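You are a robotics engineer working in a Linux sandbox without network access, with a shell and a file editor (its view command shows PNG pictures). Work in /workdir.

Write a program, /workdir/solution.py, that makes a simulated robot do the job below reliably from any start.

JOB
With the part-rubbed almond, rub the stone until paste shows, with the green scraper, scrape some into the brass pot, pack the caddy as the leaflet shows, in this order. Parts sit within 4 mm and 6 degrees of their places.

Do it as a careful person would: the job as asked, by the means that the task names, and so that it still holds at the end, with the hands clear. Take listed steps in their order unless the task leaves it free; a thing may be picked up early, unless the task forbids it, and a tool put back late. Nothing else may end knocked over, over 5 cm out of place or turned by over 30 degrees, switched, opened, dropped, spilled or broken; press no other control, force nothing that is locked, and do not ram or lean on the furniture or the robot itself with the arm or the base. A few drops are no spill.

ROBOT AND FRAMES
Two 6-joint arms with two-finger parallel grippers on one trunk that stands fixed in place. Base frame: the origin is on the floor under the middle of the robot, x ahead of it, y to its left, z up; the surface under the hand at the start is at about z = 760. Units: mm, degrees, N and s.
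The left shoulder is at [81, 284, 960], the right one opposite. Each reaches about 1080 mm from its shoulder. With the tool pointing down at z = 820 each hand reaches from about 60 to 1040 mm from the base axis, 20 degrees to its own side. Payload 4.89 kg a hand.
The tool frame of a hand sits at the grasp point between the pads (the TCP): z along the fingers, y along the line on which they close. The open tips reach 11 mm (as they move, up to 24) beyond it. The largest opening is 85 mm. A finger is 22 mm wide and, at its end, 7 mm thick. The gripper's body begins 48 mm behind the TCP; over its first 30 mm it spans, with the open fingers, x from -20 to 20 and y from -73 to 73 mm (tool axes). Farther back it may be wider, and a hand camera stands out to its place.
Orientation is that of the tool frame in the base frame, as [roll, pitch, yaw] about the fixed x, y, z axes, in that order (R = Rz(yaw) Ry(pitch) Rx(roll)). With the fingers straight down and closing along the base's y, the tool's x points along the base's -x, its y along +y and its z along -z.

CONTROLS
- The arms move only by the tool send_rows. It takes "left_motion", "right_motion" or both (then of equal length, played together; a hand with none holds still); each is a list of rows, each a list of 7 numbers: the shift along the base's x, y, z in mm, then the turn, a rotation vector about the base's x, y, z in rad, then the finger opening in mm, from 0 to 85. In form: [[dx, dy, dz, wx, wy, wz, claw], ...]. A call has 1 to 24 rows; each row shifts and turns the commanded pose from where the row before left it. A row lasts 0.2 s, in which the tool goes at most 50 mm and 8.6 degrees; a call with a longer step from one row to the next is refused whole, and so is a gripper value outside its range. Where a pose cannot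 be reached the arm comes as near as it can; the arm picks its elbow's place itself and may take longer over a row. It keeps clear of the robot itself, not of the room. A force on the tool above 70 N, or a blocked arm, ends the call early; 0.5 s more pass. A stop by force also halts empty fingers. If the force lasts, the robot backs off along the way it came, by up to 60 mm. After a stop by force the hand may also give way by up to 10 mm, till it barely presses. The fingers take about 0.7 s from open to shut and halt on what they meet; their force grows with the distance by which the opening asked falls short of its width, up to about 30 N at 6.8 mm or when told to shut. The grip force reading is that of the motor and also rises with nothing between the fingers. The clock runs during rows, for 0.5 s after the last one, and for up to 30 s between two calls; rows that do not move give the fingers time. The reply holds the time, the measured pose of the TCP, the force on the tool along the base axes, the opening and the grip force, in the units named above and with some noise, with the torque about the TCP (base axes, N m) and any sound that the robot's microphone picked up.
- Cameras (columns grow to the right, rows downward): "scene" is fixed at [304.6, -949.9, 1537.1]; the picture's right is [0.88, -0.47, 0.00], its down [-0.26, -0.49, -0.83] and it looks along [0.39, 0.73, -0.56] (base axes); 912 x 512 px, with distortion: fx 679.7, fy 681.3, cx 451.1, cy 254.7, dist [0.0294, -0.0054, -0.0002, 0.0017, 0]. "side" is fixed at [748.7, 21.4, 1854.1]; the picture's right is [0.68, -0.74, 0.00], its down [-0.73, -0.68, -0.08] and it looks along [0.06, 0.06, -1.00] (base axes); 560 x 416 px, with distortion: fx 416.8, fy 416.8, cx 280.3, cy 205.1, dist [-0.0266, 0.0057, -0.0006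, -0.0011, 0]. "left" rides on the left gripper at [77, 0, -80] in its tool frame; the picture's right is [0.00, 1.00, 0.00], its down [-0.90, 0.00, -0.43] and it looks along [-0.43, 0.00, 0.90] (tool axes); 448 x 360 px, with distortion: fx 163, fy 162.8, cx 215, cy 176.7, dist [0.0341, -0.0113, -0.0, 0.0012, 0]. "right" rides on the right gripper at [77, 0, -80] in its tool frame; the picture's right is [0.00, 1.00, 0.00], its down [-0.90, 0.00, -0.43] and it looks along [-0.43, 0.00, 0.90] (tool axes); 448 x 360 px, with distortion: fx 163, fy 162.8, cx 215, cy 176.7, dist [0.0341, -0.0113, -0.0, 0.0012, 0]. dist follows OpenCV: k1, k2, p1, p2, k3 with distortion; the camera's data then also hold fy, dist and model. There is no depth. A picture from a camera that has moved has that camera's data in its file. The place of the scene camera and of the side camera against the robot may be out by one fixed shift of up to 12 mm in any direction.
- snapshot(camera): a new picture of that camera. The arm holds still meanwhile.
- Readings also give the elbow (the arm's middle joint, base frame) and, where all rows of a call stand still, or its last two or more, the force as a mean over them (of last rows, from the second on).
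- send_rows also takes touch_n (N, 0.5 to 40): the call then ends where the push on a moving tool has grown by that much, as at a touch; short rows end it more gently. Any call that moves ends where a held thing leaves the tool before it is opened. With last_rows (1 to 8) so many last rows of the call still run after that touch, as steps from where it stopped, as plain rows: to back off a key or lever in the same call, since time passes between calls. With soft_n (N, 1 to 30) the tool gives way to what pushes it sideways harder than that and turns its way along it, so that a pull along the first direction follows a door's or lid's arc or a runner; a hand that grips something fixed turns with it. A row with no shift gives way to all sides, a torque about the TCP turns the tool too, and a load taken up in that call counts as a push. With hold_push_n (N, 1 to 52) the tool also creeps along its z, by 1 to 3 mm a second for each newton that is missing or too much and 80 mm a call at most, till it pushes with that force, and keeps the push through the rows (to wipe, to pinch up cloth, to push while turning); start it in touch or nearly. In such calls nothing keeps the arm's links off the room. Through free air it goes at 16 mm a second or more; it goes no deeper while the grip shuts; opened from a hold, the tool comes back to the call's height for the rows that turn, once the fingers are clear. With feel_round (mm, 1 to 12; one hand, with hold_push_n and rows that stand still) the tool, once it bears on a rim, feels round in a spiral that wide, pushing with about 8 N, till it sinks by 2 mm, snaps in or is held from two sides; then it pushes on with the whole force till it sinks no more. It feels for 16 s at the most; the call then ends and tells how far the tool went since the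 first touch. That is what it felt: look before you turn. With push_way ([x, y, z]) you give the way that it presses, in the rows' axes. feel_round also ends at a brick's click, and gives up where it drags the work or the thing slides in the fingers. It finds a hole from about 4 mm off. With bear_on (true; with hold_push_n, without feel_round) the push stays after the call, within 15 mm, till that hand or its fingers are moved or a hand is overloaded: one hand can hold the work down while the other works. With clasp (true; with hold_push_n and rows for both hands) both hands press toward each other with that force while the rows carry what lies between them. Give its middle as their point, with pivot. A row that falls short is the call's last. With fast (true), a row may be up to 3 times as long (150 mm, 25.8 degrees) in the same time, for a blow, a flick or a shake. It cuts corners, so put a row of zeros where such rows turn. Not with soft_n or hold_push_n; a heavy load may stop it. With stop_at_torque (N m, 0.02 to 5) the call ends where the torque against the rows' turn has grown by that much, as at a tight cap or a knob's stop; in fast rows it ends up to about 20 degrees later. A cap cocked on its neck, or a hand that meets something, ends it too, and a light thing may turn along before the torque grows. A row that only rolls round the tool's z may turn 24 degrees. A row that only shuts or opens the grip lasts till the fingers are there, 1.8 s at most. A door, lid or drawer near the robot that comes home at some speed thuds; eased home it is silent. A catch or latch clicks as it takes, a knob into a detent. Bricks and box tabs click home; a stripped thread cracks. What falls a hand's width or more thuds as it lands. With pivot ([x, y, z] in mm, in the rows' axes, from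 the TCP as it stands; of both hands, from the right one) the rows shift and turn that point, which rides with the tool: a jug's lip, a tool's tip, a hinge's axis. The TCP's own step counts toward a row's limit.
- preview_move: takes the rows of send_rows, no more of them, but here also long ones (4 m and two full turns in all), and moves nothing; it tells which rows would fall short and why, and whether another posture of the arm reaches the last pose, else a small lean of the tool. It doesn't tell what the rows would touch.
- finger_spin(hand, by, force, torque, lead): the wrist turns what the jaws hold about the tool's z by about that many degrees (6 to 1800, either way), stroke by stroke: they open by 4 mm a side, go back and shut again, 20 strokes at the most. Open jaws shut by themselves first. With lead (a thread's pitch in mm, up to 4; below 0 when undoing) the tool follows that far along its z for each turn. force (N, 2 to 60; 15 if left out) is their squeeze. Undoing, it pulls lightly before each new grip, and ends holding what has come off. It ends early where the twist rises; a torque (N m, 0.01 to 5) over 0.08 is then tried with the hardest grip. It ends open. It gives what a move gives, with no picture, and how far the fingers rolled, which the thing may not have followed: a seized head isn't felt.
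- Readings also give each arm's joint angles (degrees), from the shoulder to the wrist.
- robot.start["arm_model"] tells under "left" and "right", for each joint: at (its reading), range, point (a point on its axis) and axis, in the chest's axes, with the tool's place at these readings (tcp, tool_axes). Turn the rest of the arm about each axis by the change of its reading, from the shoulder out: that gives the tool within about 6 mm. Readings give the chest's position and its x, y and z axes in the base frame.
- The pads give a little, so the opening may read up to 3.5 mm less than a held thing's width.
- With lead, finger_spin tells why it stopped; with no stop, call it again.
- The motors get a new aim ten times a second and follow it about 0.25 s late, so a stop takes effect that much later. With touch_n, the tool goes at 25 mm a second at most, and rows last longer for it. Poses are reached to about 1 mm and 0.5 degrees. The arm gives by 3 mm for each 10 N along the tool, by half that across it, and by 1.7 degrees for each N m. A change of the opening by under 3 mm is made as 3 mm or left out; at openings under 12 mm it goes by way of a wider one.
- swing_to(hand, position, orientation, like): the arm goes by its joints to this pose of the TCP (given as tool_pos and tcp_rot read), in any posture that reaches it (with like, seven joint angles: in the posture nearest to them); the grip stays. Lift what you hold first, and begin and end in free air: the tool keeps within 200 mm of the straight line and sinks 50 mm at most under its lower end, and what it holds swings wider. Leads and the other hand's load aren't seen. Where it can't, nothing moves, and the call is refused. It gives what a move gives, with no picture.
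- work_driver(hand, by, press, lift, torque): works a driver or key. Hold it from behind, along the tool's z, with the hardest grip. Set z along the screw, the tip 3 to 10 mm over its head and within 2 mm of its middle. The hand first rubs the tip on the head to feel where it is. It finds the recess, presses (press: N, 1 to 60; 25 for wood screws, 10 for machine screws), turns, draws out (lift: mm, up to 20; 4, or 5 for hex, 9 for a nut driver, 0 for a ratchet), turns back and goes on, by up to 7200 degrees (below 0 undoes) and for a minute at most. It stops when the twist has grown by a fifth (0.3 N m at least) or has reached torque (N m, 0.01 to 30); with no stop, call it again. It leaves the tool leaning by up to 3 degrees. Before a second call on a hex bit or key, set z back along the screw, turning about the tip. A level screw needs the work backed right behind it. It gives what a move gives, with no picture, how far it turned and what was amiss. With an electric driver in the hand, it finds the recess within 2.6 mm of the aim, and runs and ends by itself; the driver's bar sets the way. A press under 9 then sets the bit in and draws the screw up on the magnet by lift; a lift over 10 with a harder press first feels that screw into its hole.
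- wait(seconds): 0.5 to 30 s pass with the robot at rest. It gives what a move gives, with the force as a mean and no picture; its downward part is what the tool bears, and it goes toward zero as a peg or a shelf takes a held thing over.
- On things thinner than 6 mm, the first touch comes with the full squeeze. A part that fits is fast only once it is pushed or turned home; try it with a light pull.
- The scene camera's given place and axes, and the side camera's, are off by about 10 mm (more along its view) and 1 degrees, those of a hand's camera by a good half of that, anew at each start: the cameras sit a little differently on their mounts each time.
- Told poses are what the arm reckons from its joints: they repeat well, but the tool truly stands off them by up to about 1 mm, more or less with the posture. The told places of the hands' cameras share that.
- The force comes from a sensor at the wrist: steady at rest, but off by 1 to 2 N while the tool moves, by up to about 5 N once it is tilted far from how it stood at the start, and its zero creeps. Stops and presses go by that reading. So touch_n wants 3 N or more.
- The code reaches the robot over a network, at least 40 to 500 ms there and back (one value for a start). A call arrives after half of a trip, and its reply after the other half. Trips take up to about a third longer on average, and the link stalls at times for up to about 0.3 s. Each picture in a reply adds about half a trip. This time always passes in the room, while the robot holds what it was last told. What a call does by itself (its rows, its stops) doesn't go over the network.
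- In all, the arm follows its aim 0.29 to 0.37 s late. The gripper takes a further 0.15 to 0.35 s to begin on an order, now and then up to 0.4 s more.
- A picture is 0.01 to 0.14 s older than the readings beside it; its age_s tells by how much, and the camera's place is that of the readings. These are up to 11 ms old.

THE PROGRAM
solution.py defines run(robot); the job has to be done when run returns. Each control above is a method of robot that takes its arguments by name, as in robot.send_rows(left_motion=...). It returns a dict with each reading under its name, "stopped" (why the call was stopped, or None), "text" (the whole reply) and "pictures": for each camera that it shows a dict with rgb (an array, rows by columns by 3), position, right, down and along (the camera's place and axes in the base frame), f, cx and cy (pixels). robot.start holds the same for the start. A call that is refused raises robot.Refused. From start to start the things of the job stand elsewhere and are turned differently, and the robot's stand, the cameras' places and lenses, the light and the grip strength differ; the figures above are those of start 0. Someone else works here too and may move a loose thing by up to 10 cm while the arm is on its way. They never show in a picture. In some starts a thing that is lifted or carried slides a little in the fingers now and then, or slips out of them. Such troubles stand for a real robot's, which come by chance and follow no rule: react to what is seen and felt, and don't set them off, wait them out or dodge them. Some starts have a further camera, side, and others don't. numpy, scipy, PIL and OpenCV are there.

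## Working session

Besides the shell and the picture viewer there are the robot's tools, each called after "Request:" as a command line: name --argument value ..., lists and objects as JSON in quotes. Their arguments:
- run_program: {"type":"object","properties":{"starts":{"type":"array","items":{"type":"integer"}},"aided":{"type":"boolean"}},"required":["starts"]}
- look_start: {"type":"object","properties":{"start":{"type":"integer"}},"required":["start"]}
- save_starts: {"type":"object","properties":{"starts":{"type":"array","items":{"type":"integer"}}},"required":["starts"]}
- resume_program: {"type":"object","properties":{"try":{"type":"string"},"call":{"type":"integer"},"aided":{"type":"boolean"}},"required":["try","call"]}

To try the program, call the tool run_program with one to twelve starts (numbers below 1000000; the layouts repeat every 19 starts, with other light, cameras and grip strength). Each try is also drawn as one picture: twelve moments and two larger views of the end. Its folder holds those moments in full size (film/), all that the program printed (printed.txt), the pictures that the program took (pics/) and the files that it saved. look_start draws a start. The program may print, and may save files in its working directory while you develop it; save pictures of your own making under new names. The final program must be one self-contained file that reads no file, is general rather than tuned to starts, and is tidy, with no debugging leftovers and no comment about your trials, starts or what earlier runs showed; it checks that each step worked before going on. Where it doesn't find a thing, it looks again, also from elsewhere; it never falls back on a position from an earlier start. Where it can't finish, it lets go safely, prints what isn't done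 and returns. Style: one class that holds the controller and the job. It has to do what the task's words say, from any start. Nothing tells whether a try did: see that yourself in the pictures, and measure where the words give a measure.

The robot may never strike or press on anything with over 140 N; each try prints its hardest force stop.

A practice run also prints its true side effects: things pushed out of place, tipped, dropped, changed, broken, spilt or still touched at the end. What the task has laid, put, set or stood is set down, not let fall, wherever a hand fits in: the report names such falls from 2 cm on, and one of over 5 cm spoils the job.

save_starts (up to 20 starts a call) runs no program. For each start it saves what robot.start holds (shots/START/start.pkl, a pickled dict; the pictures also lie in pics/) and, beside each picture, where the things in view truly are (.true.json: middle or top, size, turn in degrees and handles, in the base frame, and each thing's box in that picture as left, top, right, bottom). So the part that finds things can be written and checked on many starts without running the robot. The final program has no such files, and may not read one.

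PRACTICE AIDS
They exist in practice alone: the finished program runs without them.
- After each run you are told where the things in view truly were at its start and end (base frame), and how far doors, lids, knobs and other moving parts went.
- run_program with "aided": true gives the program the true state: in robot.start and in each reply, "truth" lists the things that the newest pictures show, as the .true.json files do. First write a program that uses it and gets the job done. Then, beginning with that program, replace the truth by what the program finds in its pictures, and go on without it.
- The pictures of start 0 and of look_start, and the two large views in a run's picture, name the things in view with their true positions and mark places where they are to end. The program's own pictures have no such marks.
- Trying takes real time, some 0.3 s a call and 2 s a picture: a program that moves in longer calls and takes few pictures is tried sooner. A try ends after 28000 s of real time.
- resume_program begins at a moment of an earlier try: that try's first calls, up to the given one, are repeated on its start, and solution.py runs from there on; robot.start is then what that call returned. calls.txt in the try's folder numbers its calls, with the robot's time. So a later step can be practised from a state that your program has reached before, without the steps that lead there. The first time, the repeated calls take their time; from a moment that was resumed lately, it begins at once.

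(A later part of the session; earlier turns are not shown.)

```bash
cd /workdir; cat src/a_base.py
```

```text
"""Rubs the almond to paste on the stone, scrapes paste into the pot and packs the caddy.

Poses are 4 x 4 matrices in the base frame; lengths are in mm, angles in degrees.
A thing's own frame lies in the middle of its underside, with x along its length.
"""
from itertools import product
from types import SimpleNamespace

import cv2
import numpy as np
from scipy import ndimage
from scipy.optimize import least_squares
from scipy.spatial.distance import cdist
from scipy.spatial.transform import Rotation

TABLE_Z, BOARD_Z, WALL_Z, STONE_Z, POT_FLOOR_Z = 760.0, 770.0, 776.0, 775.2, 764.0
SIDE = {"left": 1, "right": -1}
OTHER = {"left": "right", "right": "left"}
CAMERA = np.array([77.0, 0.0, -80.0])


# ------------------------------------------------------------------ geometry

def turn(axis, angle):
    return Rotation.from_euler(axis, angle, degrees=True).as_matrix()


def frame(axes, origin):
    pose = np.eye(4)
    pose[:3, :3], pose[:3, 3] = axes, origin
    return pose


def level(xy, z, yaw=0.0):
    return frame(turn("z", yaw), [xy[0], xy[1], z])


def moved(pose, shift):
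    return frame(pose[:3, :3], pose[:3, 3] + shift)


def raised(pose, height):
    return moved(pose, [0.0, 0.0, height])


def apply(pose, points):
    return np.asarray(points, float) @ pose[:3, :3].T + pose[:3, 3]


def way(angle):
    return np.array([np.cos(np.radians(angle)), np.sin(np.radians(angle)), 0.0])


def bearing(vector):
    return np.degrees(np.arctan2(vector[1], vector[0]))


def wrap(angle, period=360.0):
    return (angle + period / 2) % period - period / 2


def apart(a, b):
    """Horizontal distance between two poses."""
    return np.linalg.norm(a[:2, 3] - b[:2, 3])


# ------------------------------------------------------------------ arm and hand

def tool_pose(point, heading, lean=0.0, at=(0.0, 0.0, 0.0)):
    """The pose that puts the tool's point `at` on `point`. The camera faces along `heading`,
    and the fingers point down and by `lean` toward `heading`."""
    axes = turn("z", heading) @ np.diag([-1.0, 1.0, -1.0]) @ turn("y", -lean)
    return frame(axes, np.asarray(point, float) - axes @ at)


def tip_length(gap):
    """How far the fingertips reach beyond the TCP at this opening."""
    return np.sqrt(57.5 ** 2 - (gap / 2 - 5.5) ** 2) - 33.2


def shoulder(hand):
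    return np.array([60.0, 420.0 * SIDE[hand], 960.0])


def outward(hand, point):
    return bearing(np.asarray(point)[:2] - shoulder(hand)[:2])


def arm_plane(hand, pose):
    """Bearing of the arm's upright plane, the direction of the wrist link and its inner end."""
    wrist = pose[:3, 3] - 242.0 * pose[:3, 2] - shoulder(hand)
    plane = bearing(wrist) + SIDE[hand] * np.degrees(np.arcsin(127.0 / max(np.hypot(*wrist[:2]), 127.0)))
    link = np.cross(pose[:3, 2], way(plane + 90))
    link /= np.linalg.norm(link)
    return plane, link, wrist - 100.0 * link + 127.0 * SIDE[hand] * way(plane + 90)


def reaches(hand, *poses):
    for pose in poses:
        _, link, inner = arm_plane(hand, pose)
        if not 280 < np.linalg.norm(inner) < 811 or link @ pose[:3, 0] > np.cos(np.radians(14)):
            return False
    return True


def heading_and_tilt(hand, pose):
    """The heading is counted so that the way between two of them never crosses the wrist's stop."""
    axis = np.cross([0.0, 0.0, -1.0], pose[:3, 2])
    tilt = axis / max(np.linalg.norm(axis), 1e-9) * np.arctan2(np.linalg.norm(axis), -pose[2, 2])
    upright = Rotation.from_rotvec(-tilt).as_matrix()
    middle = bearing(upright @ arm_plane(hand, pose)[1])
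    return middle + wrap(bearing(upright @ -pose[:3, 0]) - middle), tilt


def path_steps(hand, poses, pace):
    """Shifts and turns of at most `pace` mm and 8 degrees that lead through the poses."""
    steps = []
    for start, goal in zip(poses, poses[1:]):
        (heading0, tilt0), (heading1, tilt1) = heading_and_tilt(hand, start), heading_and_tilt(hand, goal)
        shift = goal[:3, 3] - start[:3, 3]
        angle = abs(heading1 - heading0) + np.degrees(np.linalg.norm(tilt1 - tilt0))
        count = int(max(np.linalg.norm(shift) / pace, angle / 8)) + 1
        turns = [Rotation.from_rotvec(tilt0 + (tilt1 - tilt0) * t)
                 * Rotation.from_euler("z", heading0 + (heading1 - heading0) * t, degrees=True)
                 for t in np.linspace(0, 1, count + 1)]
        steps += [np.r_[shift / count, (after * before.inv()).as_rotvec()] for before, after in zip(turns, turns[1:])]
    return steps


def hand_balls(poses, gap):
    """Balls (x, y, z, radius) that cover a nearly shut hand, its camera and its wrist at these poses."""
    finger = [(6, 4, 19, 5.5), (6, 5, 9, 6.5), (6, 9, -2, 8), (6, 17, -15, 8), (6, 25, -26, 8), (13, 8, -20, 8),
              (13, 8, -35, 8), (2, 34, -39, 9), (2, 43, -52, 9), (5, 51, -66, 9), (2, 18, -68, 21)]
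    balls = [(ahead * x, side * (gap / 2 + y), z, r) for x, y, z, r in finger for side in (-1, 1) for ahead in (-1, 1)]
    balls += [(-45, y, z, 15) for y in (-9, 9) for z in (-96, -110)]
    balls += [(0, 0, -120, 42), (0, 0, -155, 42), (0, 0, -195, 45), (0, 0, -245, 60), (84, 0, -102, 27)]
    balls = np.array(balls, float)
    return np.vstack([np.c_[apply(pose, balls[:, :3]), balls[:, 3]] for pose in poses])


def clearance(one, other):
    return (cdist(one[:, :3], other[:, :3]) - one[:, 3:] - other[:, 3]).min()


# ------------------------------------------------------------------ the things

def prism(stations, bottom, top):
    """Corners of an upright prism; stations are (x, half width)."""
    return np.array([(x, side * y, z) for x, y in stations for side in (-1, 1) for z in (bottom, top)], float)


def disc(radius, bottom, top):
    return np.array([radius * way(a) + [0, 0, z] for a in range(0, 360, 8) for z in (bottom, top)])


def spindle(stations, middle, squash=1.0, boxy=1.0):
    """Points on a rounded body along x; stations are (x, half width)."""
    ring = np.array([way(a)[:2] for a in range(0, 360, 15)])
    ring = np.sign(ring) * np.abs(ring) ** boxy
    return np.array([(x, r * c, max(middle + squash * r * s, 0.0)) for x, r in stations for c, s in ring])


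def oval(length, width):
    angles = np.radians(np.arange(0, 181, 12))
    return list(zip(length / 2 * np.cos(angles), width / 2 * np.sin(angles)))


def kind(hue, solids, period, pace=15, skew=0, **more):
    """hue: log(R/G) and log(G/B) against the table's; period: the turn after which it looks the same;
    pace: how far it is carried in one row; skew: the pads' angle to its length at which it lies firm between them."""
    points = np.vstack(solids)
    return SimpleNamespace(hue=np.array(hue), solids=solids, period=period, height=points[:, 2].max(),
                           radius=np.hypot(points[:, 0], points[:, 1]).max(), pace=pace, skew=skew, **more)


def rolled(part, angle):
    """The change of pose by which a part rolls about its length."""
    return frame(turn("x", angle), [0, 0, part.height / 2]) @ level((0, 0), -part.height / 2)


# In the leaflet's order. sure: the share of its outline that must be seen to know it, lying free or fallen;
# width: between the pads; shut: the opening asked first, wider for what is brittle;
# hold: where along its length it is gripped; tips: the fingertips' height on it;
# slot: its place in the caddy's frame; wall: how far it sinks into that place.
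PARTS = {
    "pot": kind((0.36, 1.2), [np.vstack([disc(25.5, 23, 25), disc(21, 0, 1)])], 0,
                sure=(0.5, 0.3), width=52, shut=46, hold=0, tips=12.5, slot=(108, 12, 10), wall=9),
    "lid": kind((0.31, 1.05), [disc(26.4, 4.5, 6), disc(7, 6, 26)], 0,
                sure=(0.65, 0.45), width=14, shut=0, hold=0, tips=14, slot=(108, 12, 30), wall=6),
    "nutmeg": kind((0.35, 0.43), [spindle(oval(25.5, 19.5), 8, 0.93)], 180, pace=8, skew=14.5,
                   sure=(0.8, 0.72), width=19, shut=16.2, hold=0, tips=3.8, slot=(40, 28, 10), wall=4),
    "turmeric": kind((0.38, 0.95), [spindle([(-27, 1.5), (-25, 4.6), (-17, 6.8), (14, 6.7), (22, 5.2), (27, 1.8)],
                                            6.5)], 180,
                     sure=(0.65, 0.45), width=14, shut=13.9, hold=0, tips=1.8, slot=(4, -37, 10), wall=6),
    "sandalwood": kind((0.31, 0.58), [spindle([(-42.7, 6.6), (-38, 8), (-24, 9.1), (24, 9.1), (38, 8), (42.7, 6.6)],
                                              8.5, 0.93, 0.5)], 180,
                       sure=(0.65, 0.45), width=18.5, shut=14, hold=0, tips=2, slot=(-96, -37, 10), wall=6),
    "scraper": kind((-0.76, 0.63), [prism([(-60, 6.9), (12, 6.9)], 0, 13.7),
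                                    prism([(12, 7), (28, 10), (60, 10)], 0, 1.5)], 360,
                    sure=(0.65, 0.45), width=14, shut=0, hold=-8, tips=1.8, slot=(-78, 2, 10), wall=6),
    "spatula": kind((0.5, 0.0), [prism([(-63, 5.3), (22, 5.3)], 0, 7.5),
                                 prism([(22, 5.3), (39, 11.5), (57, 11.5), (61, 9.5), (63, 5.5)], 0, 2)], 360,
                    sure=(0.65, 0.45), width=11, shut=6, hold=-8, tips=1.5, slot=(-75, 41, 10), wall=6),
}
ALMOND = kind((0.52, 0.72), [spindle(oval(23.3, 11.4), 3.5, 0.6)], 180)
CADDY = kind((0.44, 0.55), [prism([(-149.3, 59.4), (149.3, 59.4)], 0, 10)], 180)
# The caddy's lettering: middle of the ink, length, and the part that covers it.
LABELS = [((-77.1, 40.8), 56, "spatula"), ((-78.1, 2.0), 56, "scraper"), ((-97.6, -37.7), 47, "sandalwood"),
          ((4.2, -37.4), 53, "turmeric"), ((40.1, 1.9), 43, None), ((107.9, -25.9), 36, "pot")]
TABLE_HUES = [np.zeros(2)]
WOOD_HUES = [CADDY.hue, 0.72 * CADDY.hue]
STONE_HUES = [np.array([0.12, 0.55]), np.array([0.05, 0.22])]


# ------------------------------------------------------------------ pictures

def hue_of(rgb):
    log = np.log(np.maximum(rgb, 0) + 0.025)
    return np.stack([log[..., 0] - log[..., 1], log[..., 1] - log[..., 2]], axis=-1)


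def make_view(picture, mount):
    """A picture scaled so that the table is (1, 1, 1), with its camera's data."""
    rgb = np.asarray(picture["rgb"], np.float32)
    told = frame(np.transpose([picture[k] for k in ("right", "down", "along")]), picture["position"])
    lens = np.array([[picture["f"], 0, picture["cx"]], [0, picture.get("fy", picture["f"]), picture["cy"]], [0, 0, 1]])
    view = SimpleNamespace(rgb=rgb, told=told, pose=remount(told, mount), lens=lens,
                           dist=np.array(picture.get("dist", np.zeros(5)), float))
    colours = sample(view, grid(level((780, np.clip(told[1, 3], -300, 300)), TABLE_Z), 240, 300, 6)).reshape(-1, 3)
    colours = colours[colours.min(axis=1) > 50]
    hues, middle, table = hue_of(colours / 160), np.array([-0.1, -0.15]), np.array([155.0, 172.0, 200.0])
    for window in (0.24, 0.12, 0.1):
        near = np.linalg.norm(hues - middle, axis=1) < window
        if near.sum() > 20:
            middle, table = np.median(hues[near], axis=0), np.median(colours[near], axis=0)
    view.rgb = (rgb / table).astype(np.float32)
    return view


def remount(told, mount):
    return told @ frame(Rotation.from_rotvec(np.radians(mount[3:])).as_matrix(), mount[:3])


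def grid(pose, half_x, half_y, step):
    x, y = np.meshgrid(step * np.arange(-round(half_x / step), round(half_x / step) + 1),
                       step * np.arange(-round(half_y / step), round(half_y / step) + 1))
    return apply(pose, np.dstack([x, y, np.zeros_like(x)]))


def sample(view, points):
    """The colours seen at a two-dimensional array of points; black outside the picture."""
    local = apply(np.linalg.inv(view.pose), points)
    x, y = (local[..., i] / np.maximum(local[..., 2], 1e-3) for i in (0, 1))
    k1, k2, p1, p2, k3 = view.dist
    r2 = x * x + y * y
    gain = 1 + r2 * (k1 + r2 * (k2 + r2 * k3))
    column = view.lens[0, 0] * (x * gain + 2 * p1 * x * y + p2 * (r2 + 2 * x * x)) + view.lens[0, 2]
    row = view.lens[1, 1] * (y * gain + p1 * (r2 + 2 * y * y) + 2 * p2 * x * y) + view.lens[1, 2]
    column, row = (np.where(r2 < 3.5, v, -9).astype(np.float32) for v in (column, row))
    return cv2.remap(view.rgb, column, row, cv2.INTER_LINEAR)


def along_ray(eye, points, z):
    """Where the rays from the eye through the points meet the height z."""
    return eye + (points - eye) * ((z - eye[2]) / (points[..., 2] - eye[2]))[..., None]


def likeness(rgb, hue):
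    """From 0 to 1: how well colours agree with a hue, which blur may have thinned with the table's."""
    size = np.linalg.norm(hue)
    seen = hue_of(rgb)
    along, across = seen @ hue / size, seen @ [-hue[1], hue[0]] / size
    miss = along - np.clip(along, 0.62 * size, 1.25 * size)
    return np.exp(-0.5 * ((miss / (0.12 * size)) ** 2 + (across / (0.03 + 0.07 * size)) ** 2)).astype(np.float32)


def is_table(rgb):
    return (np.linalg.norm(hue_of(rgb), axis=-1) < 0.13) & (rgb.min(axis=-1) > 0.4)


def spot(view, thing, centre, half_x, half_y, step, count=3):
    """Rough poses, best first, at which a patch of the thing's colour and shape lies round `centre`."""
    points = grid(raised(centre, 0.6 * thing.height), half_x, half_y, step)
    like = likeness(sample(view, points), thing.hue)
    rim = max(2, round(5 / step))
    half = int(thing.radius / step) + rim + 2
    yaws = np.arange(0, thing.period or 1, np.clip(round(90 * step / thing.radius), 3, 15))
    best, best_yaw = np.zeros_like(like), np.zeros_like(like)
    for yaw in yaws:
        shape = np.zeros((2 * half + 1,) * 2, np.uint8)
        for solid in thing.solids:
            corners = (solid @ turn("z", yaw).T)[:, :2] / step + half
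            cv2.fillConvexPoly(shape, cv2.convexHull(np.int32(np.round(corners * 8))), 1, shift=3)
        border = cv2.dilate(shape, cv2.getStructuringElement(cv2.MORPH_ELLIPSE, (2 * rim + 1,) * 2)) - shape
        score = cv2.filter2D(like, -1, np.float32(shape / shape.sum() - border / border.sum()),
                             borderType=cv2.BORDER_CONSTANT)
        best_yaw[score > best] = yaw
        best = np.maximum(best, score)
    found = []
    while len(found) < count and best.max() > 0.22:
        peak = np.unravel_index(best.argmax(), best.shape)
        found.append(level(points[peak], centre[2, 3], bearing(centre[:, 0]) + float(best_yaw[peak])))
        best[np.linalg.norm(points - points[peak], axis=2) < max(thing.radius, 20)] = 0
    return found


def outline(eye, thing, pose):
    """Points on the thing's silhouette, cast onto the level of its middle, and their outward normals."""
    z = pose[2, 3] + thing.height / 2
    hulls = [cv2.convexHull(np.float32(along_ray(eye, apply(pose, solid), z)[:, :2]))[:, 0] for solid in thing.solids]
    points, normals = [], []
    for hull in hulls:
        sides = np.roll(hull, -1, axis=0) - hull
        lengths = np.linalg.norm(sides, axis=1)
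        ends = np.cumsum(lengths)
        for run in np.arange(0.3, ends[-1], thing.radius / 30 + 0.7):
            i = np.searchsorted(ends, run)
            point = hull[i] + sides[i] * (1 - (ends[i] - run) / lengths[i])
            if all(other is hull or cv2.pointPolygonTest(other, tuple(map(float, point)), True) < -1.5
                   for other in hulls):
                points.append([*point, z])
                normals.append([sides[i, 1] / lengths[i], -sides[i, 0] / lengths[i], 0])
    return np.array(points), np.array(normals)


def edge_offsets(view, points, normals, hue, ground, span):
    """How far along each normal the thing's hue gives way to the ground's; NaN where it does not."""
    steps = np.arange(-span - 3, span + 3.01, 0.25)
    rgb = sample(view, points[:, None] + normals[:, None] * steps[:, None])
    share = (hue_of(rgb) - ground) @ (hue - ground) / np.sum((hue - ground) ** 2)
    clipped = ndimage.uniform_filter1d(np.clip(share, 0, 1), 7, axis=1)
    at = 12 + (clipped[:, 6:-18] - clipped[:, 18:-6]).argmax(axis=1)
    lines, window = np.arange(len(points))[:, None], at[:, None] + np.arange(-12, 13)
    share, rgb = share[lines, window], rgb[lines, window]
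    inner, outer = share[:, :6].mean(axis=1), share[:, -6:].mean(axis=1)
    filled = np.clip((share - outer[:, None]) / np.maximum(inner - outer, 0.1)[:, None], 0.15, 0.85)
    offsets = steps[at] + 0.25 * ((filled - 0.5) / 0.7).sum(axis=1)
    clear = (inner - outer > 0.45) & (inner > 0.55) & (rgb[:, -6:].max(axis=2).min(axis=1) > 0.22)
    clear &= np.linalg.norm(hue_of(rgb[:, -4:].mean(axis=1)) - ground, axis=1) < 0.1 + 0.12 * np.linalg.norm(hue)
    return np.where(clear, offsets, np.nan)


def fit(view, thing, pose, grounds=TABLE_HUES, spans=(6, 3, 2)):
    """Refines a pose on the silhouette. Gives the pose, the share of the outline that agrees with it,
    and by how much the silhouette is larger than it should be."""
    for span in spans:
        points, normals = outline(view.pose[:3, 3], thing, pose)
        offsets = np.full(len(points), np.nan)
        for ground in grounds:
            offsets = np.where(np.isnan(offsets), edge_offsets(view, points, normals, thing.hue, ground, span), offsets)
        seen = np.isfinite(offsets)
        if seen.sum() < 8:
            return pose, 0.0, 0.0
        arms, normals, offsets = points[seen] - pose[:3, 3], normals[seen], offsets[seen]
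        axes = turn("z", bearing(pose[:, 0]))
        slopes = np.c_[normals @ axes[:, :2], np.cross(arms, normals)[:, 2] / thing.radius, np.ones(len(arms))]
        stiffness = np.diag([0.02, 0.02, 0.02 if thing.period else 1e6, 0.02])
        weights = np.ones(len(arms))
        for scale in (2.0, 1.5, 1.0, 0.7, 0.5, 0.5):
            weighted = slopes.T * weights
            change = np.linalg.solve(weighted @ slopes + stiffness, weighted @ offsets)
            misses = offsets - slopes @ change
            weights = 1 / (1 + (misses / scale) ** 2)
        pose = frame(turn("z", np.degrees(change[2] / thing.radius)) @ pose[:3, :3],
                     pose[:3, 3] + axes[:, :2] @ change[:2])
    return pose, np.sum(np.abs(misses) < 1.0) / len(seen), change[3]


def fits(view, thing, centre, half, grounds, lifts=(0,)):
    """What `fit` gives for each patch within `half` of `centre`, best first."""
    patches = spot(view, thing, centre, half + thing.radius, half + thing.radius, 1 if thing.radius < 20 else 2)
    found = [fit(view, thing, rough @ level((0, 0), lift, flip), grounds)
             for rough, flip, lift in product(patches, (0, 180) if thing.period == 360 else (0,), lifts)]
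    return sorted(found, key=lambda each: -each[1])


def measure(view, thing, centre, half, grounds=TABLE_HUES, least=0.55):
    """The pose of the thing within `half` of `centre` in a near picture, or None."""
    return next((pose for pose, agrees, larger in fits(view, thing, centre, half, grounds)
                 if agrees > least and -1.3 < larger < 1.1), None)


def measure_fallen(view, part, centre, taken):
    """The pose of a part that may lie or lean on something, but not at a place that is taken; or None."""
    smallest = -1.3 if part.period else -2.2    # a round part that leans looks smaller
    for pose, agrees, larger in fits(view, part, centre, 90, TABLE_HUES + WOOD_HUES + STONE_HUES, (0, 6)):
        if agrees > part.sure[1] and smallest < larger < 1.1 and all(apart(pose, place) > 12 for place in taken):
            return pose
    return None


def find_labels(view, caddy, covered=(), margin=3.5):
    """The caddy's labels that are wholly in view: their number and their direction in the camera's frame."""
    found = []
    for number, (middle, length, cover) in enumerate(LABELS):
        place, whole = caddy @ level(middle, BOARD_Z - TABLE_Z), cover not in covered
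        for extra in (margin, margin, margin, 3.5, 3.5):
            points = grid(place, length / 2 + extra, 4.5 + extra, 0.5)
            red, green, blue = np.moveaxis(sample(view, points) + 0.01, 2, 0)
            wood = ndimage.binary_fill_holes((red > 1.28 * blue) & (red > 1.05 * green) & (green > 1.15 * blue))
            pale = blue / red
            ink = np.clip(pale - np.percentile(pale, 30) - 0.025, 0, None) * wood
            whole = whole and ink.mean() > 0.01
            if whole:
                place = frame(place[:3, :3], np.tensordot(ink, points, 2) / ink.sum())
        if whole and wood.mean() > 0.99 and ink.mean() > 0.03:
            found.append((number, apply(np.linalg.inv(view.pose), place[:3, 3])))
    return found


def label_misses(camera, labels, caddy):
    """Weighted misses of seen labels from their places; along a word its middle is less sure."""
    misses = []
    for number, ray in labels:
        seen = apply(np.linalg.inv(caddy), along_ray(camera[:3, 3], apply(camera, ray), BOARD_Z))
        misses += list((seen[:2] - LABELS[number][0]) / [1.5 if LABELS[number][2] == "turmeric" else 0.6, 0.25])
    return misses


def find_caddy(view, centre, half_x, half_y, covered=()):
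    """The caddy's pose from its outline, turned so that its lettering fits; None if it is not in view."""
    for rough in spot(view, CADDY, centre, half_x, half_y, 5):
        pose, agrees, _ = fit(view, CADDY, rough, spans=(12, 8, 8))
        ink = []
        for turned in (pose, pose @ level((0, 0), 0, 180)):
            patches = [sample(view, grid(turned @ level(middle, 10), length / 2, 7, 1)) + 0.01
                       for middle, length, cover in LABELS if cover not in covered]
            pale = np.concatenate([(rgb[..., 2] / rgb[..., 0]).ravel() for rgb in patches])
            ink.append((np.mean(np.clip(pale - 0.38, 0, 0.2) * (pale < 0.72)), turned))
        if agrees > 0.15 and max(ink[0][0], ink[1][0]) > 0.012:
            return max(ink, key=lambda pair: pair[0])[1]
    return None


def refine_caddy(view, caddy, covered):
    """The caddy's exact pose from its outline and lettering in a near picture, or None if it is not there."""
    edged, agrees, _ = fit(view, CADDY, caddy, spans=(8, 3, 2))
    labels = find_labels(view, edged, covered, 7)
    if agrees < 0.2 or not labels:
        return None

    def misses(change):
        return np.r_[label_misses(view.pose, labels, edged @ level(change[:2], 0, change[2])),
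                     change / [2.0, 0.6, 0.15]]

    solved = least_squares(misses, np.zeros(3), loss="soft_l1")
    return edged @ level(solved.x[:2], 0, solved.x[2]) if np.median(np.abs(solved.fun)) < 2 else None


def stone_like(rgb):
    hue = hue_of(rgb)
    return (hue[..., 1] > 0.11) & (hue[..., 0] > -0.08) & (rgb[..., 1] > 0.42)


def find_stone(view, centre, half_x, half_y):
    """The middle of the pale stone with its olive patch in the dark plate, or None."""
    step = 3
    points = grid(level(centre[:2, 3], STONE_Z), half_x, half_y, step)
    rgb = sample(view, points)
    hue = hue_of(rgb)
    olive = (hue[..., 1] > 0.32) & (hue[..., 1] < 0.8) & (np.abs(hue[..., 0] - 0.13) < 0.09)
    dark = (rgb[..., 1] > 0) & (rgb[..., 1] < 0.55) & (np.linalg.norm(hue, axis=2) < 0.35)
    radius = np.linalg.norm(grid(np.eye(4), 90, 90, step), axis=2)
    shares = [cv2.filter2D(np.float32(mask), -1, np.float32(zone / zone.sum()), borderType=cv2.BORDER_CONSTANT)
              for mask, zone in ((stone_like(rgb) | olive, radius < 54), (dark, (radius > 66) & (radius < 82)),
                                 (olive, radius < 54))]
    score = shares[0] * shares[1] * np.clip(shares[2] / 0.12, 0, 1)
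    if score.max() < 0.3:
        return None
    return level(points[np.unravel_index(score.argmax(), score.shape)], STONE_Z)


def refine_stone(view, stone):
    """The stone's exact middle, and the points of its edge that are in view, counted from that middle."""
    rays, runs = np.array([way(angle) for angle in range(0, 360, 5)]), np.arange(35.0, 80.0)
    middle = stone[:3, 3].copy()
    for _ in range(2):
        rgb = sample(view, middle + rays[:, None] * runs[:, None])
        green = hue_of(rgb)[..., 0] < -0.25
        ends = (~stone_like(rgb) & (hue_of(rgb)[..., 1] < 0.25) | green).argmax(axis=1)
        hidden = green[np.arange(len(rays)), np.minimum(ends + 3, len(runs) - 1)]
        edge = (middle + rays * runs[ends][:, None])[(ends > 0) & ~hidden, :2]
        if len(edge) < 25:
            return None, None
        middle[:2] = least_squares(lambda centre: np.linalg.norm(edge - centre, axis=1) - 60, middle[:2],
                                   loss="cauchy", f_scale=3).x
    return level(middle, STONE_Z), edge - middle[:2]


def stone_creep(first, last, stone):
    """How far the stone has moved between two pictures from about the same place."""
    before, after = (refine_stone(view, stone)[0] for view in (first, last))
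    return 0.0 if before is None or after is None else apart(before, after)


def free_shifts(view, stone):
    """Shifts toward the robot by which the stone's plate can slide over bare table."""
    points = grid(level(stone[:2, 3], TABLE_Z), 240, 240, 2)
    plate = np.linalg.norm(points - points[120, 120], axis=2) < 108
    bare = ndimage.median_filter(is_table(sample(view, points)) | plate, 3)
    room, shifts = 2 * ndimage.distance_transform_edt(bare), []
    for angle in range(110, 251, 10):
        runs = np.outer(np.arange(32, 133, 4), way(angle))
        columns, rows, _ = np.int32(120.5 + runs / 2).T
        shifts += list(runs[np.logical_and.accumulate(room[rows, columns] > 93)][::-5])
    return shifts


def room_for_caddy(view, caddy, shift):
    """Whether the table is bare where the caddy would come to stand."""
    points = grid(moved(caddy, shift), 156, 66, 2)
    new = (np.abs(apply(np.linalg.inv(caddy), points))[..., :2] > (166, 68)).any(axis=2)
    return is_table(sample(view, points))[new].mean() > 0.99


def roomier(view, part, pose):
    """A pose within 25 mm at which the part has more bare table round it."""
    rim = outline(view.pose[:3, 3], part, pose)[0]
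    points = grid(level(pose[:2, 3], rim[0, 2]), 130, 130, 2)
    rgb, own = sample(view, points), cv2.convexHull(np.float32(rim[:, :2]))
    busy = ~is_table(rgb) | (ndimage.gaussian_gradient_magnitude(rgb[..., 1], 1) > 0.05)
    others = np.reshape([point for point in points[ndimage.binary_opening(busy)]
                         if cv2.pointPolygonTest(own, tuple(point[:2]), True) < -10], (-1, 3))

    def crowding(shift):
        return np.exp(-cdist(others, rim + shift).min(axis=1) / 10).sum() + 0.05 * np.linalg.norm(shift)

    return moved(pose, min((run * way(angle) for run in (0, 12, 25) for angle in range(0, 360, 30)), key=crowding))


def lies_in_hand(view, scraper):
    """Whether the held scraper's handle ends where it should; it does not once it has tipped in the fingers."""
    green = hue_of(sample(view, grid(scraper @ level((-60, 0), 13), 24, 2, 1)))[..., 0] < -0.3
    return 0.1 < green.mean() < 0.85


def blade_offset(view, scraper):
    """How far to the left of its handle the lying scraper's blade appears."""
    greens = [np.clip(-hue_of(sample(view, grid(scraper @ level((x, 0), 7), 7, 18, 0.5)))[..., 0] - 0.1, 1e-6, 0.4)
              for x in (-5, 28)]
    handle, blade = (0.5 * ndimage.center_of_mass(green)[0] for green in greens)
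    return blade - handle


def paste_on_blade(view, scraper):
    hue = hue_of(sample(view, grid(scraper @ level((53, 0), 2), 4, 7, 1)))
    return np.mean((hue[..., 0] > -0.25) & (hue[..., 1] > 0.1)) > 0.04


def paste_in_pot(view, pot):
    """The width of the grey dab on the pot's floor."""
    points = grid(raised(pot, 5), 16, 16, 0.5)
    grey = (hue_of(sample(view, points))[..., 1] < 0.55) & (np.linalg.norm(points - points[32, 32], axis=2) < 16)
    return np.sqrt(grey.sum() / np.pi)


def sits(view, name, caddy):
    """Whether a picture from above shows the part in its place in the caddy."""
    part = PARTS[name]
    slot = caddy @ level(part.slot[:2], part.slot[2])
    if name == "nutmeg":    # nearly as brown as the wood, but greyer and more shaded
        body = sample(view, grid(raised(slot, 12), 6, 5, 1))
        wood = sample(view, grid(caddy @ level((3, 25), 10), 10, 15, 1))
        shades = sample(view, grid(raised(slot, 12), 8, 12, 1))[..., 0]
        greyer = (hue_of(wood.mean(axis=(0, 1))) - hue_of(body.mean(axis=(0, 1))))[0]
        return greyer > 0.025 and shades.std() > 0.24 * shades.mean()
    if name == "lid" and paste_in_pot(view, raised(slot, -20)) > 8:
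        return False
    pose, agrees, _ = fit(view, part, slot, WOOD_HUES, (4, 2))
    return agrees > 0.36 and apart(pose, slot) < 4 and abs(wrap(bearing(pose[:, 0]) - bearing(slot[:, 0]))) < 5
```

```bash
cd /workdir; cat src/b_plan.py; sed -n 1,330p src/c_job.py
```

```text
# ------------------------------------------------------------------ plans

NEST_GAP = 8.6          # the almond wedges between fingertips this far apart
HOLD_GAP = 13.0
RUB_FORCE = 4.5
RUB_SWING = 15.0
RUBS, LEAST_RUBS = 40, 10       # of four strokes to and fro each
LEAST_DAB, GOOD_DAB = 10.0, 18.0
FINGERTIP = (11.0, 0.0, 24.3)
BLADE_EDGE = (60.0, 0.0, 0.0)
CADDY_SHIFT = np.array([-42.0, 0.0, 0.0])
WORK_AREA = level((760, -80), TABLE_Z)
LOOKOUTS = (600, -250), (600, 200), (760, -150), (740, 350), (480, -550), (450, 450), (720, -600), (450, -50)


def best(options):
    """The rest of the option whose first item is the greatest, or None."""
    return max(options, key=lambda option: option[0])[1:] if options else None


def stretch(hand, poses):
    return max(np.linalg.norm(arm_plane(hand, pose)[2]) for pose in poses)


def plan_grip(name, pose, goal=None, hands=tuple(SIDE), headings=(0, 180)):
    """The hand and grip, as upright and easy as can be, that reach a part and its goal; or None."""
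    part, options = PARTS[name], []
    ends = [pose] if goal is None else [pose, goal if part.period else frame(pose[:3, :3], goal[:3, 3])]
    for lean in (0, 8, -8, 16, -16, 24, -24):
        tips = (part.hold, 0, part.tips + 11 * abs(np.sin(np.radians(lean))))
        for hand in hands:
            for heading in headings if part.period else range(0, 360, 15):
                grip = tool_pose(tips, heading + part.skew, lean, (0, 0, tip_length(part.width)))
                poses = [raised(end @ grip, height) for end in ends for height in (0, 70)]
                if reaches(hand, *poses):
                    twist = max(abs(heading_and_tilt(hand, each)[0]) for each in poses)
                    options.append((-stretch(hand, poses) - 0.5 * twist - 40 * abs(lean), hand, grip))
    return best(options)


def plan_scraper_grip(pose):
    """The scraper is held with its blade under the camera, by the hand on the pot's side if that reaches it."""
    hand = "right" if plan_grip("scraper", pose, None, ("right",)) else "left"
    return plan_grip("scraper", pose, None, (hand,), (180,))


def press_pose(stone, edge, place, side):
    """The pose that sets the fingertips near the stone's edge at the bearing `place`, the hand leaning to `side`."""
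    near = edge[np.abs(wrap(bearing(edge.T) - place)) < 15]
    radius = np.linalg.norm(near, axis=1).min() if len(near) > 2 else 50
    return tool_pose(stone[:3, 3] + (min(radius, 59) - 11) * way(place), side + 180, 44, FINGERTIP)


def plan_hold(hand, stone, edge, obstacles):
    """The room that is left, and the pose in which this hand holds the stone down farthest from the obstacles.
    Spare room is spent on holding nearer the middle, where the plate turns less easily."""
    options = []
    for place in SIDE[hand] * np.arange(70, 191, 10):
        for side in SIDE[hand] * np.arange(90, 171, 10):
            pose = press_pose(stone, edge, place, side)
            if abs(place - side) <= 30 and reaches(hand, pose, raised(pose, 50)):
                room = clearance(hand_balls([pose], HOLD_GAP), obstacles)
                options.append((room - 0.02 * abs(place - side), room, place, pose))
    if not options:
        return -np.inf, None
    room, place, pose = best(options)
    inner = (moved(pose, -inset * way(place)) for inset in (12, 8, 4))
    return room, next((each for each in inner if reaches(hand, each, raised(each, 50))
                       and clearance(hand_balls([each], HOLD_GAP), obstacles) > 9), pose)


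def waiting_pose(hand, work, hold):
    """A pose beside the hand's work that leaves the other hand room to come down on the stone."""
    holder = hand_balls([raised(hold, height) for height in (0, 30, 60)], HOLD_GAP)
    poses = [moved(work, 95 * way(SIDE[hand] * angle) + [0, 0, 35]) for angle in (120, 100, 80)]
    return max(poses, key=lambda pose: (reaches(hand, pose), min(clearance(holder, hand_balls([pose], 17)), 30)))


def nest_pose(point, heading, lean):
    """The pose in which an almond at this point sits between the fingertips: at their middle or low corners."""
    return tool_pose([point[0], point[1], STONE_Z + 2.5], heading, lean, (np.clip(2 * lean, -12, 12), 0, 24.2))


def plan_rub(stone, edge, almond):
    """Which hand rubs and how, where the almond is left afterwards, and where the other hand holds the stone."""
    plans = [SimpleNamespace(hand=None, worth=-np.inf)]
    start, across = almond[:3, 3], almond[:3, 1] * np.sign(almond[1, 1])
    central = start + across * ((stone[:3, 3] - start) @ across)
    for hand, flip, (patch, aside) in product(SIDE, (0, 180), ((-7, -36), (-7, 23), (0, -31), (0, 31))):
        plan = SimpleNamespace(hand=hand, heading=bearing(almond[:, 0]) + flip,
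                               patch=central + patch * across, aside=central + aside * across)
        points = start, plan.aside, plan.patch - RUB_SWING * across, plan.patch + RUB_SWING * across
        for plan.lean in sorted(range(-24, 25, 3), key=abs):
            poses = [raised(nest_pose(point, plan.heading, plan.lean), up) for point in points for up in (0, 20)]
            if reaches(hand, *poses):
                room, plan.hold = plan_hold(OTHER[hand], stone, edge, hand_balls(poses, NEST_GAP + 2))
                plan.worth = (min(3 * room - 12, room, 10) - 2 * abs(plan.lean) - 0.5 * patch - 0.03 * aside
                              + 0.5 * way(plan.heading)[0] - 0.5 * max(stretch(hand, poses) - 802, 0))
                plans += [plan] if room > -2 else []
                break
    return max(plans, key=lambda plan: plan.worth)


def plan_scrape(hand, grip, stone, edge, middle, almond, swings):
    """Strokes of the blade that cover the rubbed patch and spare the almond, and where the other hand holds the stone.
    Their direction is one of the swings, which comes first in the answer."""
    body = np.zeros((0, 3)) if almond is None else apply(almond, ALMOND.solids[0][::6])
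    options = []
    for swing, slope in product(swings, (32, 38, 44, 50)):
        heading = outward(hand, middle) - SIDE[hand] * swing
        ahead, across = way(heading), way(heading + 90)
        strokes, covered = [], 0
        for lane in (0, -13, 13):
            points = middle + lane * across + np.outer(np.arange(22, -25, -2), ahead)
            poses = [blade_pose(grip, point, heading, slope) for point in points]
            free = [reaches(hand, pose) and np.linalg.norm(point - stone[:3, 3]) < 38
                    and not np.any((np.abs((body - point) @ across) < 12.5) & (np.abs((body - point) @ ahead - 3) < 7))
                    for point, pose in zip(points, poses)]
            for piece, in ndimage.find_objects(ndimage.label(free)[0]):
                if len(poses[piece]) > 6:
                    strokes.append((poses[piece][0], poses[piece][-1]))
                    covered += len(poses[piece])
        if strokes:
            swept = [moved(first, share * (last - first)[:3, 3] + [0, 0, height])
                     for (first, last), share, height in product(strokes, (0, 0.5, 1), (0, 15))]
            obstacles = np.vstack([hand_balls(swept, 14), np.c_[body, np.full(len(body), -4)]]
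                                  + [[*apply(pose @ np.linalg.inv(grip), (55, 0, 0)), 9] for pose in swept])
            room, hold = plan_hold(OTHER[hand], stone, edge, obstacles)
            if room > 0:
                options.append((covered + 4 * min(room, 7) - 0.3 * abs(slope - 38), swing, strokes, hold))
    return best(options)


def blade_pose(grip, point, heading, slope):
    """The pose that sets the blade's edge on a point, the handle rising by `slope` toward `heading`."""
    inside = np.linalg.inv(grip)
    return tool_pose(point, heading, slope - np.degrees(np.arcsin(inside[2, 0])), apply(inside, BLADE_EDGE))


# ------------------------------------------------------------------ the job

class Job:
    """Controller and job. A step that goes wrong raises an error; the hands are cleared and it is tried again."""

    def __init__(self, robot):
        self.robot = robot
        self.readings = robot.start
        self.claw = {hand: 85.0 for hand in SIDE}
        self.mount = {hand: np.zeros(6) for hand in SIDE}
        self.held = {hand: None for hand in SIDE}       # (name, tool pose in the part's frame)
        self.steadying = None                           # the hand that holds the stone down
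        self.waiting = None                             # where the other hand is clear of it
        self.places = {}                                # where each thing was last known to be
        self.homes = {}                                 # where each part last lay free on the table
        self.edge = None                                # of the stone, from its middle
        self.patch = None                               # what was rubbed, from the stone's middle
        self.slides = []                                # the stone's place before each slide
        self.room_made = False
        self.failed_swings = []                         # directions in which scraping broke off
        self.doubted = None                             # the pose that the last look did not bear out
        self.setbacks = 0                               # in the step at hand
        self.view = None                                # the picture in which a thing was last located
        self.rubs_left = RUBS
        self.packed = []
        self.wide_views = [make_view(picture, np.zeros(6)) for picture in robot.start["pictures"].values()]

    def run(self):
        steps = [("find the caddy", self.survey), ("rub the stone", self.rub),
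                 ("scrape paste into the pot", self.fill_pot), ("put the stone back", self.return_stone)]
        steps += [("pack the " + name, lambda name=name: self.pack(name)) for name in PARTS]
        undone, stuck = [], False
        for words, step in steps:
            if stuck or not self.attempt(words, step):
                undone.append(words)
                stuck = stuck or step != self.return_stone
        self.clear_hands()
        print("Not done: " + ", ".join(undone) if undone else "Done.")

    def attempt(self, words, step):
        for self.setbacks in range(10):
            try:
                step()
                return True
            except Exception as trouble:
                print(f"Trying to {words}: {trouble}")
                self.clear_hands()
        return False

    def clear_hands(self):
        """Sets down what is held and takes both hands out of the way."""
        for _ in range(4):
            try:
                self.release_stone()
                for hand in SIDE:
                    if self.held[hand]:
                        self.set_down(hand)
                    self.park(hand)
                return
            except Exception as trouble:
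                print(f"Clearing the hands: {trouble}")

    # -------------------------------------------------------------- moving

    def pose(self, hand):
        return frame(turn("xyz", self.readings[hand + "_tcp_rot"]), self.readings[hand + "_tool_pos"])

    def force(self, hand):
        return np.array(self.readings[hand + "_wrist_force"])

    def grips(self, hand, width, least=1.0):
        """Whether the fingers squeeze something of about this width."""
        return -8 < self.readings[hand + "_finger_gap"] - width < 5 and self.readings[hand + "_gripper_force"] > least

    def send(self, hand, steps, **options):
        """Plays the steps and tells why they were stopped, if they were."""
        for first in range(0, len(steps), 24):
            rows = [[*map(float, np.r_[step, 0, 0, 0][:6]), float(self.claw[hand])] for step in steps[first:first + 24]]
            self.readings = self.robot.send_rows(**{hand + "_motion": rows}, **options)
            if self.held[hand] and not self.grips(hand, PARTS[self.held[hand][0]].width):
                raise RuntimeError(f"the {self.forget_load(hand)} slipped out of the fingers")
            if self.readings["stopped"]:
                return self.readings["stopped"]
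        return None

    def forget_load(self, hand):
        """Notes that the held part now lies under the hand, and tells its name."""
        (name, grip), self.held[hand] = self.held[hand], None
        lying = self.pose(hand) @ np.linalg.inv(grip)
        self.places[name] = level(lying[:2, 3], TABLE_Z, bearing(lying[:, 0]))
        return name

    def move(self, hand, *goals, pace=45):
        for _ in range(4):
            stopped = self.send(hand, path_steps(hand, [self.pose(hand), *goals], pace))
            if not stopped:
                return
            if "left the tool" not in stopped:
                break
        raise RuntimeError(stopped)

    def settle(self, hand, goal):
        """Takes out what is left of the way to a pose."""
        for _ in range(2):
            off = np.linalg.inv(goal) @ self.pose(hand)
            if apart(goal, self.pose(hand)) > 0.5 or Rotation.from_matrix(off[:3, :3]).magnitude() > 0.007:
                self.move(hand, goal)

    def feel(self, hand, goal, pace=2.0, force=3):
        """Moves slowly toward the goal and tells whether something was touched on the way."""
        return bool(self.send(hand, path_steps(hand, [self.pose(hand), goal], pace), touch_n=force))

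    def grip(self, hand, opening):
        self.claw[hand] = opening
        self.send(hand, [np.zeros(6)])

    def lowest(self, hand, pose):
        """Height of the lowest point of the fingers and of what they hold."""
        points = np.array([[-11, 0, 24], [11, 0, 24]], float)
        if self.held[hand]:
            name, grip = self.held[hand]
            points = np.vstack([points, apply(np.linalg.inv(grip), np.vstack(PARTS[name].solids))])
        return apply(pose, points)[:, 2].min()

    def at_height(self, hand, pose, height):
        return raised(pose, height - self.lowest(hand, pose))

    def clear_height(self, hand, *poses):
        """A height that is free along the way through these poses; things are carried no higher than they must be."""
        if not self.held[hand]:
            return TABLE_Z + 70
        way_points = np.linspace(poses[0][:2, 3], poses[-1][:2, 3], 30)
        if "pot" in self.packed and np.linalg.norm(way_points - self.slot("pot")[:2, 3], axis=1).min() < 110:
            return TABLE_Z + (68 if "lid" in self.packed else 46)
        return TABLE_Z + 42

    def travel(self, hand, goal, opening=None):
        """Goes up, across and down to the goal, after the other hand has made way."""
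        if self.steadying is None:
            self.park(OTHER[hand])
        self.cross(hand, goal, opening)

    def cross(self, hand, goal, opening=None, height=None):
        start = self.pose(hand)
        height = height or self.clear_height(hand, start, goal)
        over = [self.at_height(hand, pose, height) for pose in (start, goal) if self.lowest(hand, pose) < height - 2]
        if self.lowest(hand, start) < height - 15:
            self.move(hand, over.pop(0), pace=15)
        if opening is not None and not self.held[hand]:
            self.claw[hand] = opening
        self.move(hand, *over, *over[-1:], goal, pace=PARTS[self.held[hand][0]].pace if self.held[hand] else 45)

    def park(self, hand):
        rest = tool_pose((470, 590 * SIDE[hand], 1000), 0)
        if apart(self.pose(hand), rest) > 30:
            self.cross(hand, rest, 85)

    # -------------------------------------------------------------- looking

    def snap(self, camera):
        picture = self.robot.snapshot(camera=camera)["pictures"][camera]
        return make_view(picture, self.mount.get(camera, np.zeros(6)))

    def look(self, hand, point, heading, height=175, aside=0.0):
        """A picture of a point on the table from as nearly above it as the arm allows."""
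        eye = np.array([point[0], point[1], TABLE_Z + height])
        poses = (tool_pose(eye - short * way(heading + swing), heading + swing, lean, CAMERA + [0, aside, 0])
                 for short, lean in ((18, 0), (60, 0), (100, 12), (140, 25), (220, 25))
                 for swing in (0, 30, -30, 60, -60, 90, -90, 120, -120, 150, -150, 180))
        pose = next((pose for pose in poses if reaches(hand, pose)), None)
        if pose is None:
            raise RuntimeError("a thing lies out of reach")
        self.travel(hand, raised(pose, max(0, self.clear_height(hand, pose) - self.lowest(hand, pose))), 85)
        return self.snap(hand)

    def still_there(self, hand, thing, pose, least, within):
        """A last look from where the hand is, since someone may have moved the thing while it was on its way.
        A thing that was doubted, and then found at the same place again, is not doubted twice."""
        seen, agrees, _ = fit(self.snap(hand), thing, pose)
        there = (agrees > least and apart(seen, pose) < within
                 or self.doubted is not None and apart(self.doubted, pose) < 2.5)
        self.doubted = None if there else pose
        return there

    def nearer_hand(self, pose):
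        busy = [hand for hand in SIDE if self.held[hand]]
        return busy[0] if busy else "left" if pose[1, 3] > 0 else "right"

    def overviews(self):
        """The wide pictures at hand, then new ones from more and more places."""
        yield from list(self.wide_views)
        self.wide_views = []
        for x, y in LOOKOUTS:
            hand = self.nearer_hand(level((x, y), TABLE_Z))
            pose = tool_pose((x, y, TABLE_Z + 320), 0, 20 if x > 700 else 5, CAMERA)
            if reaches(hand, pose):
                self.travel(hand, pose, 85)
                self.wide_views.append(self.snap(hand))
                yield self.wide_views[-1]
        yield self.snap("scene")

    def search(self, name, rough, near):
        """Looks closely where a thing was last seen, then, with empty hands, wherever a wide picture hints at it."""
        def guesses():
            yield from [self.places[name]] if name in self.places else []
            for view in [] if any(self.held.values()) else self.overviews():
                yield from (guess for guess in rough(view) if guess is not None)

        tried = []
        for guess in guesses():
            distance = min(np.linalg.norm(guess[:2, 3] - shoulder(hand)[:2]) for hand in SIDE)
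            if 330 < distance < 1130 and all(apart(guess, other) > 45 for other in tried):
                tried.append(guess)
                found = near(guess)
                if found is not None and apart(found, guess) > 30:
                    found = near(found)
                if found is not None:
                    self.places[name] = found
                    return found
        raise RuntimeError(f"the {name} is not to be seen")

    def survey(self):
        self.locate_caddy()
        for hand in SIDE:
            self.calibrate(hand)

    def locate_caddy(self):
        def near(guess):
            hand = self.nearer_hand(guess)
            view = self.look(hand, guess[:3, 3], wrap(bearing(guess[:, 0]) + 90, 180), 175 if self.held[hand] else 250)
            return find_caddy(view, level(guess[:2, 3], TABLE_Z), 300, 300, self.packed)

        return self.search("caddy", lambda view: [find_caddy(view, WORK_AREA, 360, 680, self.packed)], near)

    def calibrate(self, hand):
        """Finds how the hand's camera sits on its mount, from the caddy's lettering seen from four sides."""
        caddy = self.places["caddy"]
        across = wrap(bearing(caddy[:, 0]) + 90, 180) - 5 * self.setbacks
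        stands = ((across, 0), (across + 90, 60), (across + 25, 0), (across - 90, 60))
        views = [self.look(hand, caddy[:3, 3] - back * way(heading), heading) for heading, back in stands]
        told, mount, shift = [view.told for view in views], np.zeros(6), np.zeros(3)

        def misses(values):
            pose = caddy @ level(values[6:8], 0, values[8])
            return np.concatenate([values[:6] / [5, 5, 8, 0.6, 0.6, 0.6]]
                                  + [label_misses(remount(camera, values[:6]), seen, pose)
                                     for camera, seen in zip(told, labels)])

        for rough in (True, False, False):
            labels = []
            for view in views:
                view.pose, pose = remount(view.told, mount), caddy @ level(shift[:2], 0, shift[2])
                if rough:
                    pose = fit(view, CADDY, pose, spans=(20, 10, 8))[0]
                labels.append(find_labels(view, pose, self.packed, 10 if rough else 5))
            solved = least_squares(misses, np.r_[mount, shift], loss="soft_l1")
            mount, shift = solved.x[:6], solved.x[6:]
        if sum(len(seen) >= 3 for seen in labels) < 3 or np.percentile(np.abs(solved.fun), 85) > 3:
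            raise RuntimeError("the caddy's lettering does not agree between the pictures")
        self.mount[hand], self.places["caddy"] = mount, caddy @ level(shift[:2], 0, shift[2])

    def slot(self, name):
        x, y, z = PARTS[name].slot
        return self.places["caddy"] @ level((x, y), z)

    def see_slot(self, hand, name, heading, aside):
        """Brings the caddy's pose up to date from near pictures of a part's place; a jump must be seen twice."""
        for side, within in ((1, 3.5), (-1, 4), (1, 12), (-1, 12)):
            last = self.places["caddy"]
            caddy = refine_caddy(self.look(hand, self.slot(name)[:3, 3], heading, 165, side * aside), last, self.packed)
            if caddy is None or apart(caddy, last) > 12:
                self.locate_caddy()
                continue
            self.places["caddy"] = caddy
            if apart(caddy, last) <= within:
                return
        raise RuntimeError("the caddy cannot be made out")

    def on_table(self, pose):
        """Whether a part at this pose would lie clear of the caddy and the stone's plate."""
        x, y, _ = np.abs(apply(np.linalg.inv(self.places["caddy"]), pose[:3, 3]))
        return (x > 155 or y > 65) and not ("stone" in self.places and apart(pose, self.places["stone"]) < 90)

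    def locate(self, name, planner):
        """The exact pose of a loose part, seen by the hand that `planner` would take it with."""
        part = PARTS[name]

        def near(guess):
            hand, grip = planner(guess) or (self.nearer_hand(guess), tool_pose(np.zeros(3), 0))
            self.view = self.look(hand, guess[:3, 3], heading_and_tilt(hand, guess @ grip)[0], 175,
                                  45 if self.held[hand] else 0)
            found = measure(self.view, part, level(guess[:2, 3], TABLE_Z), 110, TABLE_HUES, part.sure[0])
            if name in self.homes and (found is None or not self.on_table(found)):
                taken = [self.slot(other) for other in self.packed]
                found = measure_fallen(self.view, part, level(guess[:2, 3], BOARD_Z), taken)
            if found is not None and part.period == 180:
                found = level(found[:2, 3], found[2, 3], wrap(bearing(found[:, 0]), 180))
            return found

        return self.search(name, lambda view: spot(view, part, WORK_AREA, 340, 660, 2.5), near)

    def scraper_roll(self, pose):
        """How the scraper has rolled in a fall: a quarter turn shows from above, a half turn from aside."""
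        offset = blade_offset(self.view, pose)
        if abs(offset) > 4:
            return 90 * np.sign(offset)
        return 180 if blade_offset(self.look(self.nearer_hand(pose), apply(pose, (0, 85, 0)), 0), pose) < -0.5 else 0

    def locate_stone(self):
        """Finds the stone, and the almond if it shows on it."""
        def near(guess):
            hand = self.nearer_hand(guess)
            height, aside = (165, 85) if self.held[hand] else (190, 0)
            self.view = self.look(hand, guess[:3, 3], outward(hand, guess[:3, 3]), height, aside)
            stone = find_stone(self.view, guess, 200, 200)
            if stone is not None:
                stone, self.edge = refine_stone(self.view, stone)
            if stone is not None:
                self.places["almond"] = measure(self.view, ALMOND, stone, 50, STONE_HUES)
            return stone

        return self.search("stone", lambda view: [find_stone(view, WORK_AREA, 400, 660)], near)

    # -------------------------------------------------------------- taking and setting down

    def pick(self, name, planner):
        """Takes a part from the table and tells which hand has it."""
        for _ in range(4):
            pose = self.locate(name, planner)
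            plan = planner(pose)
```

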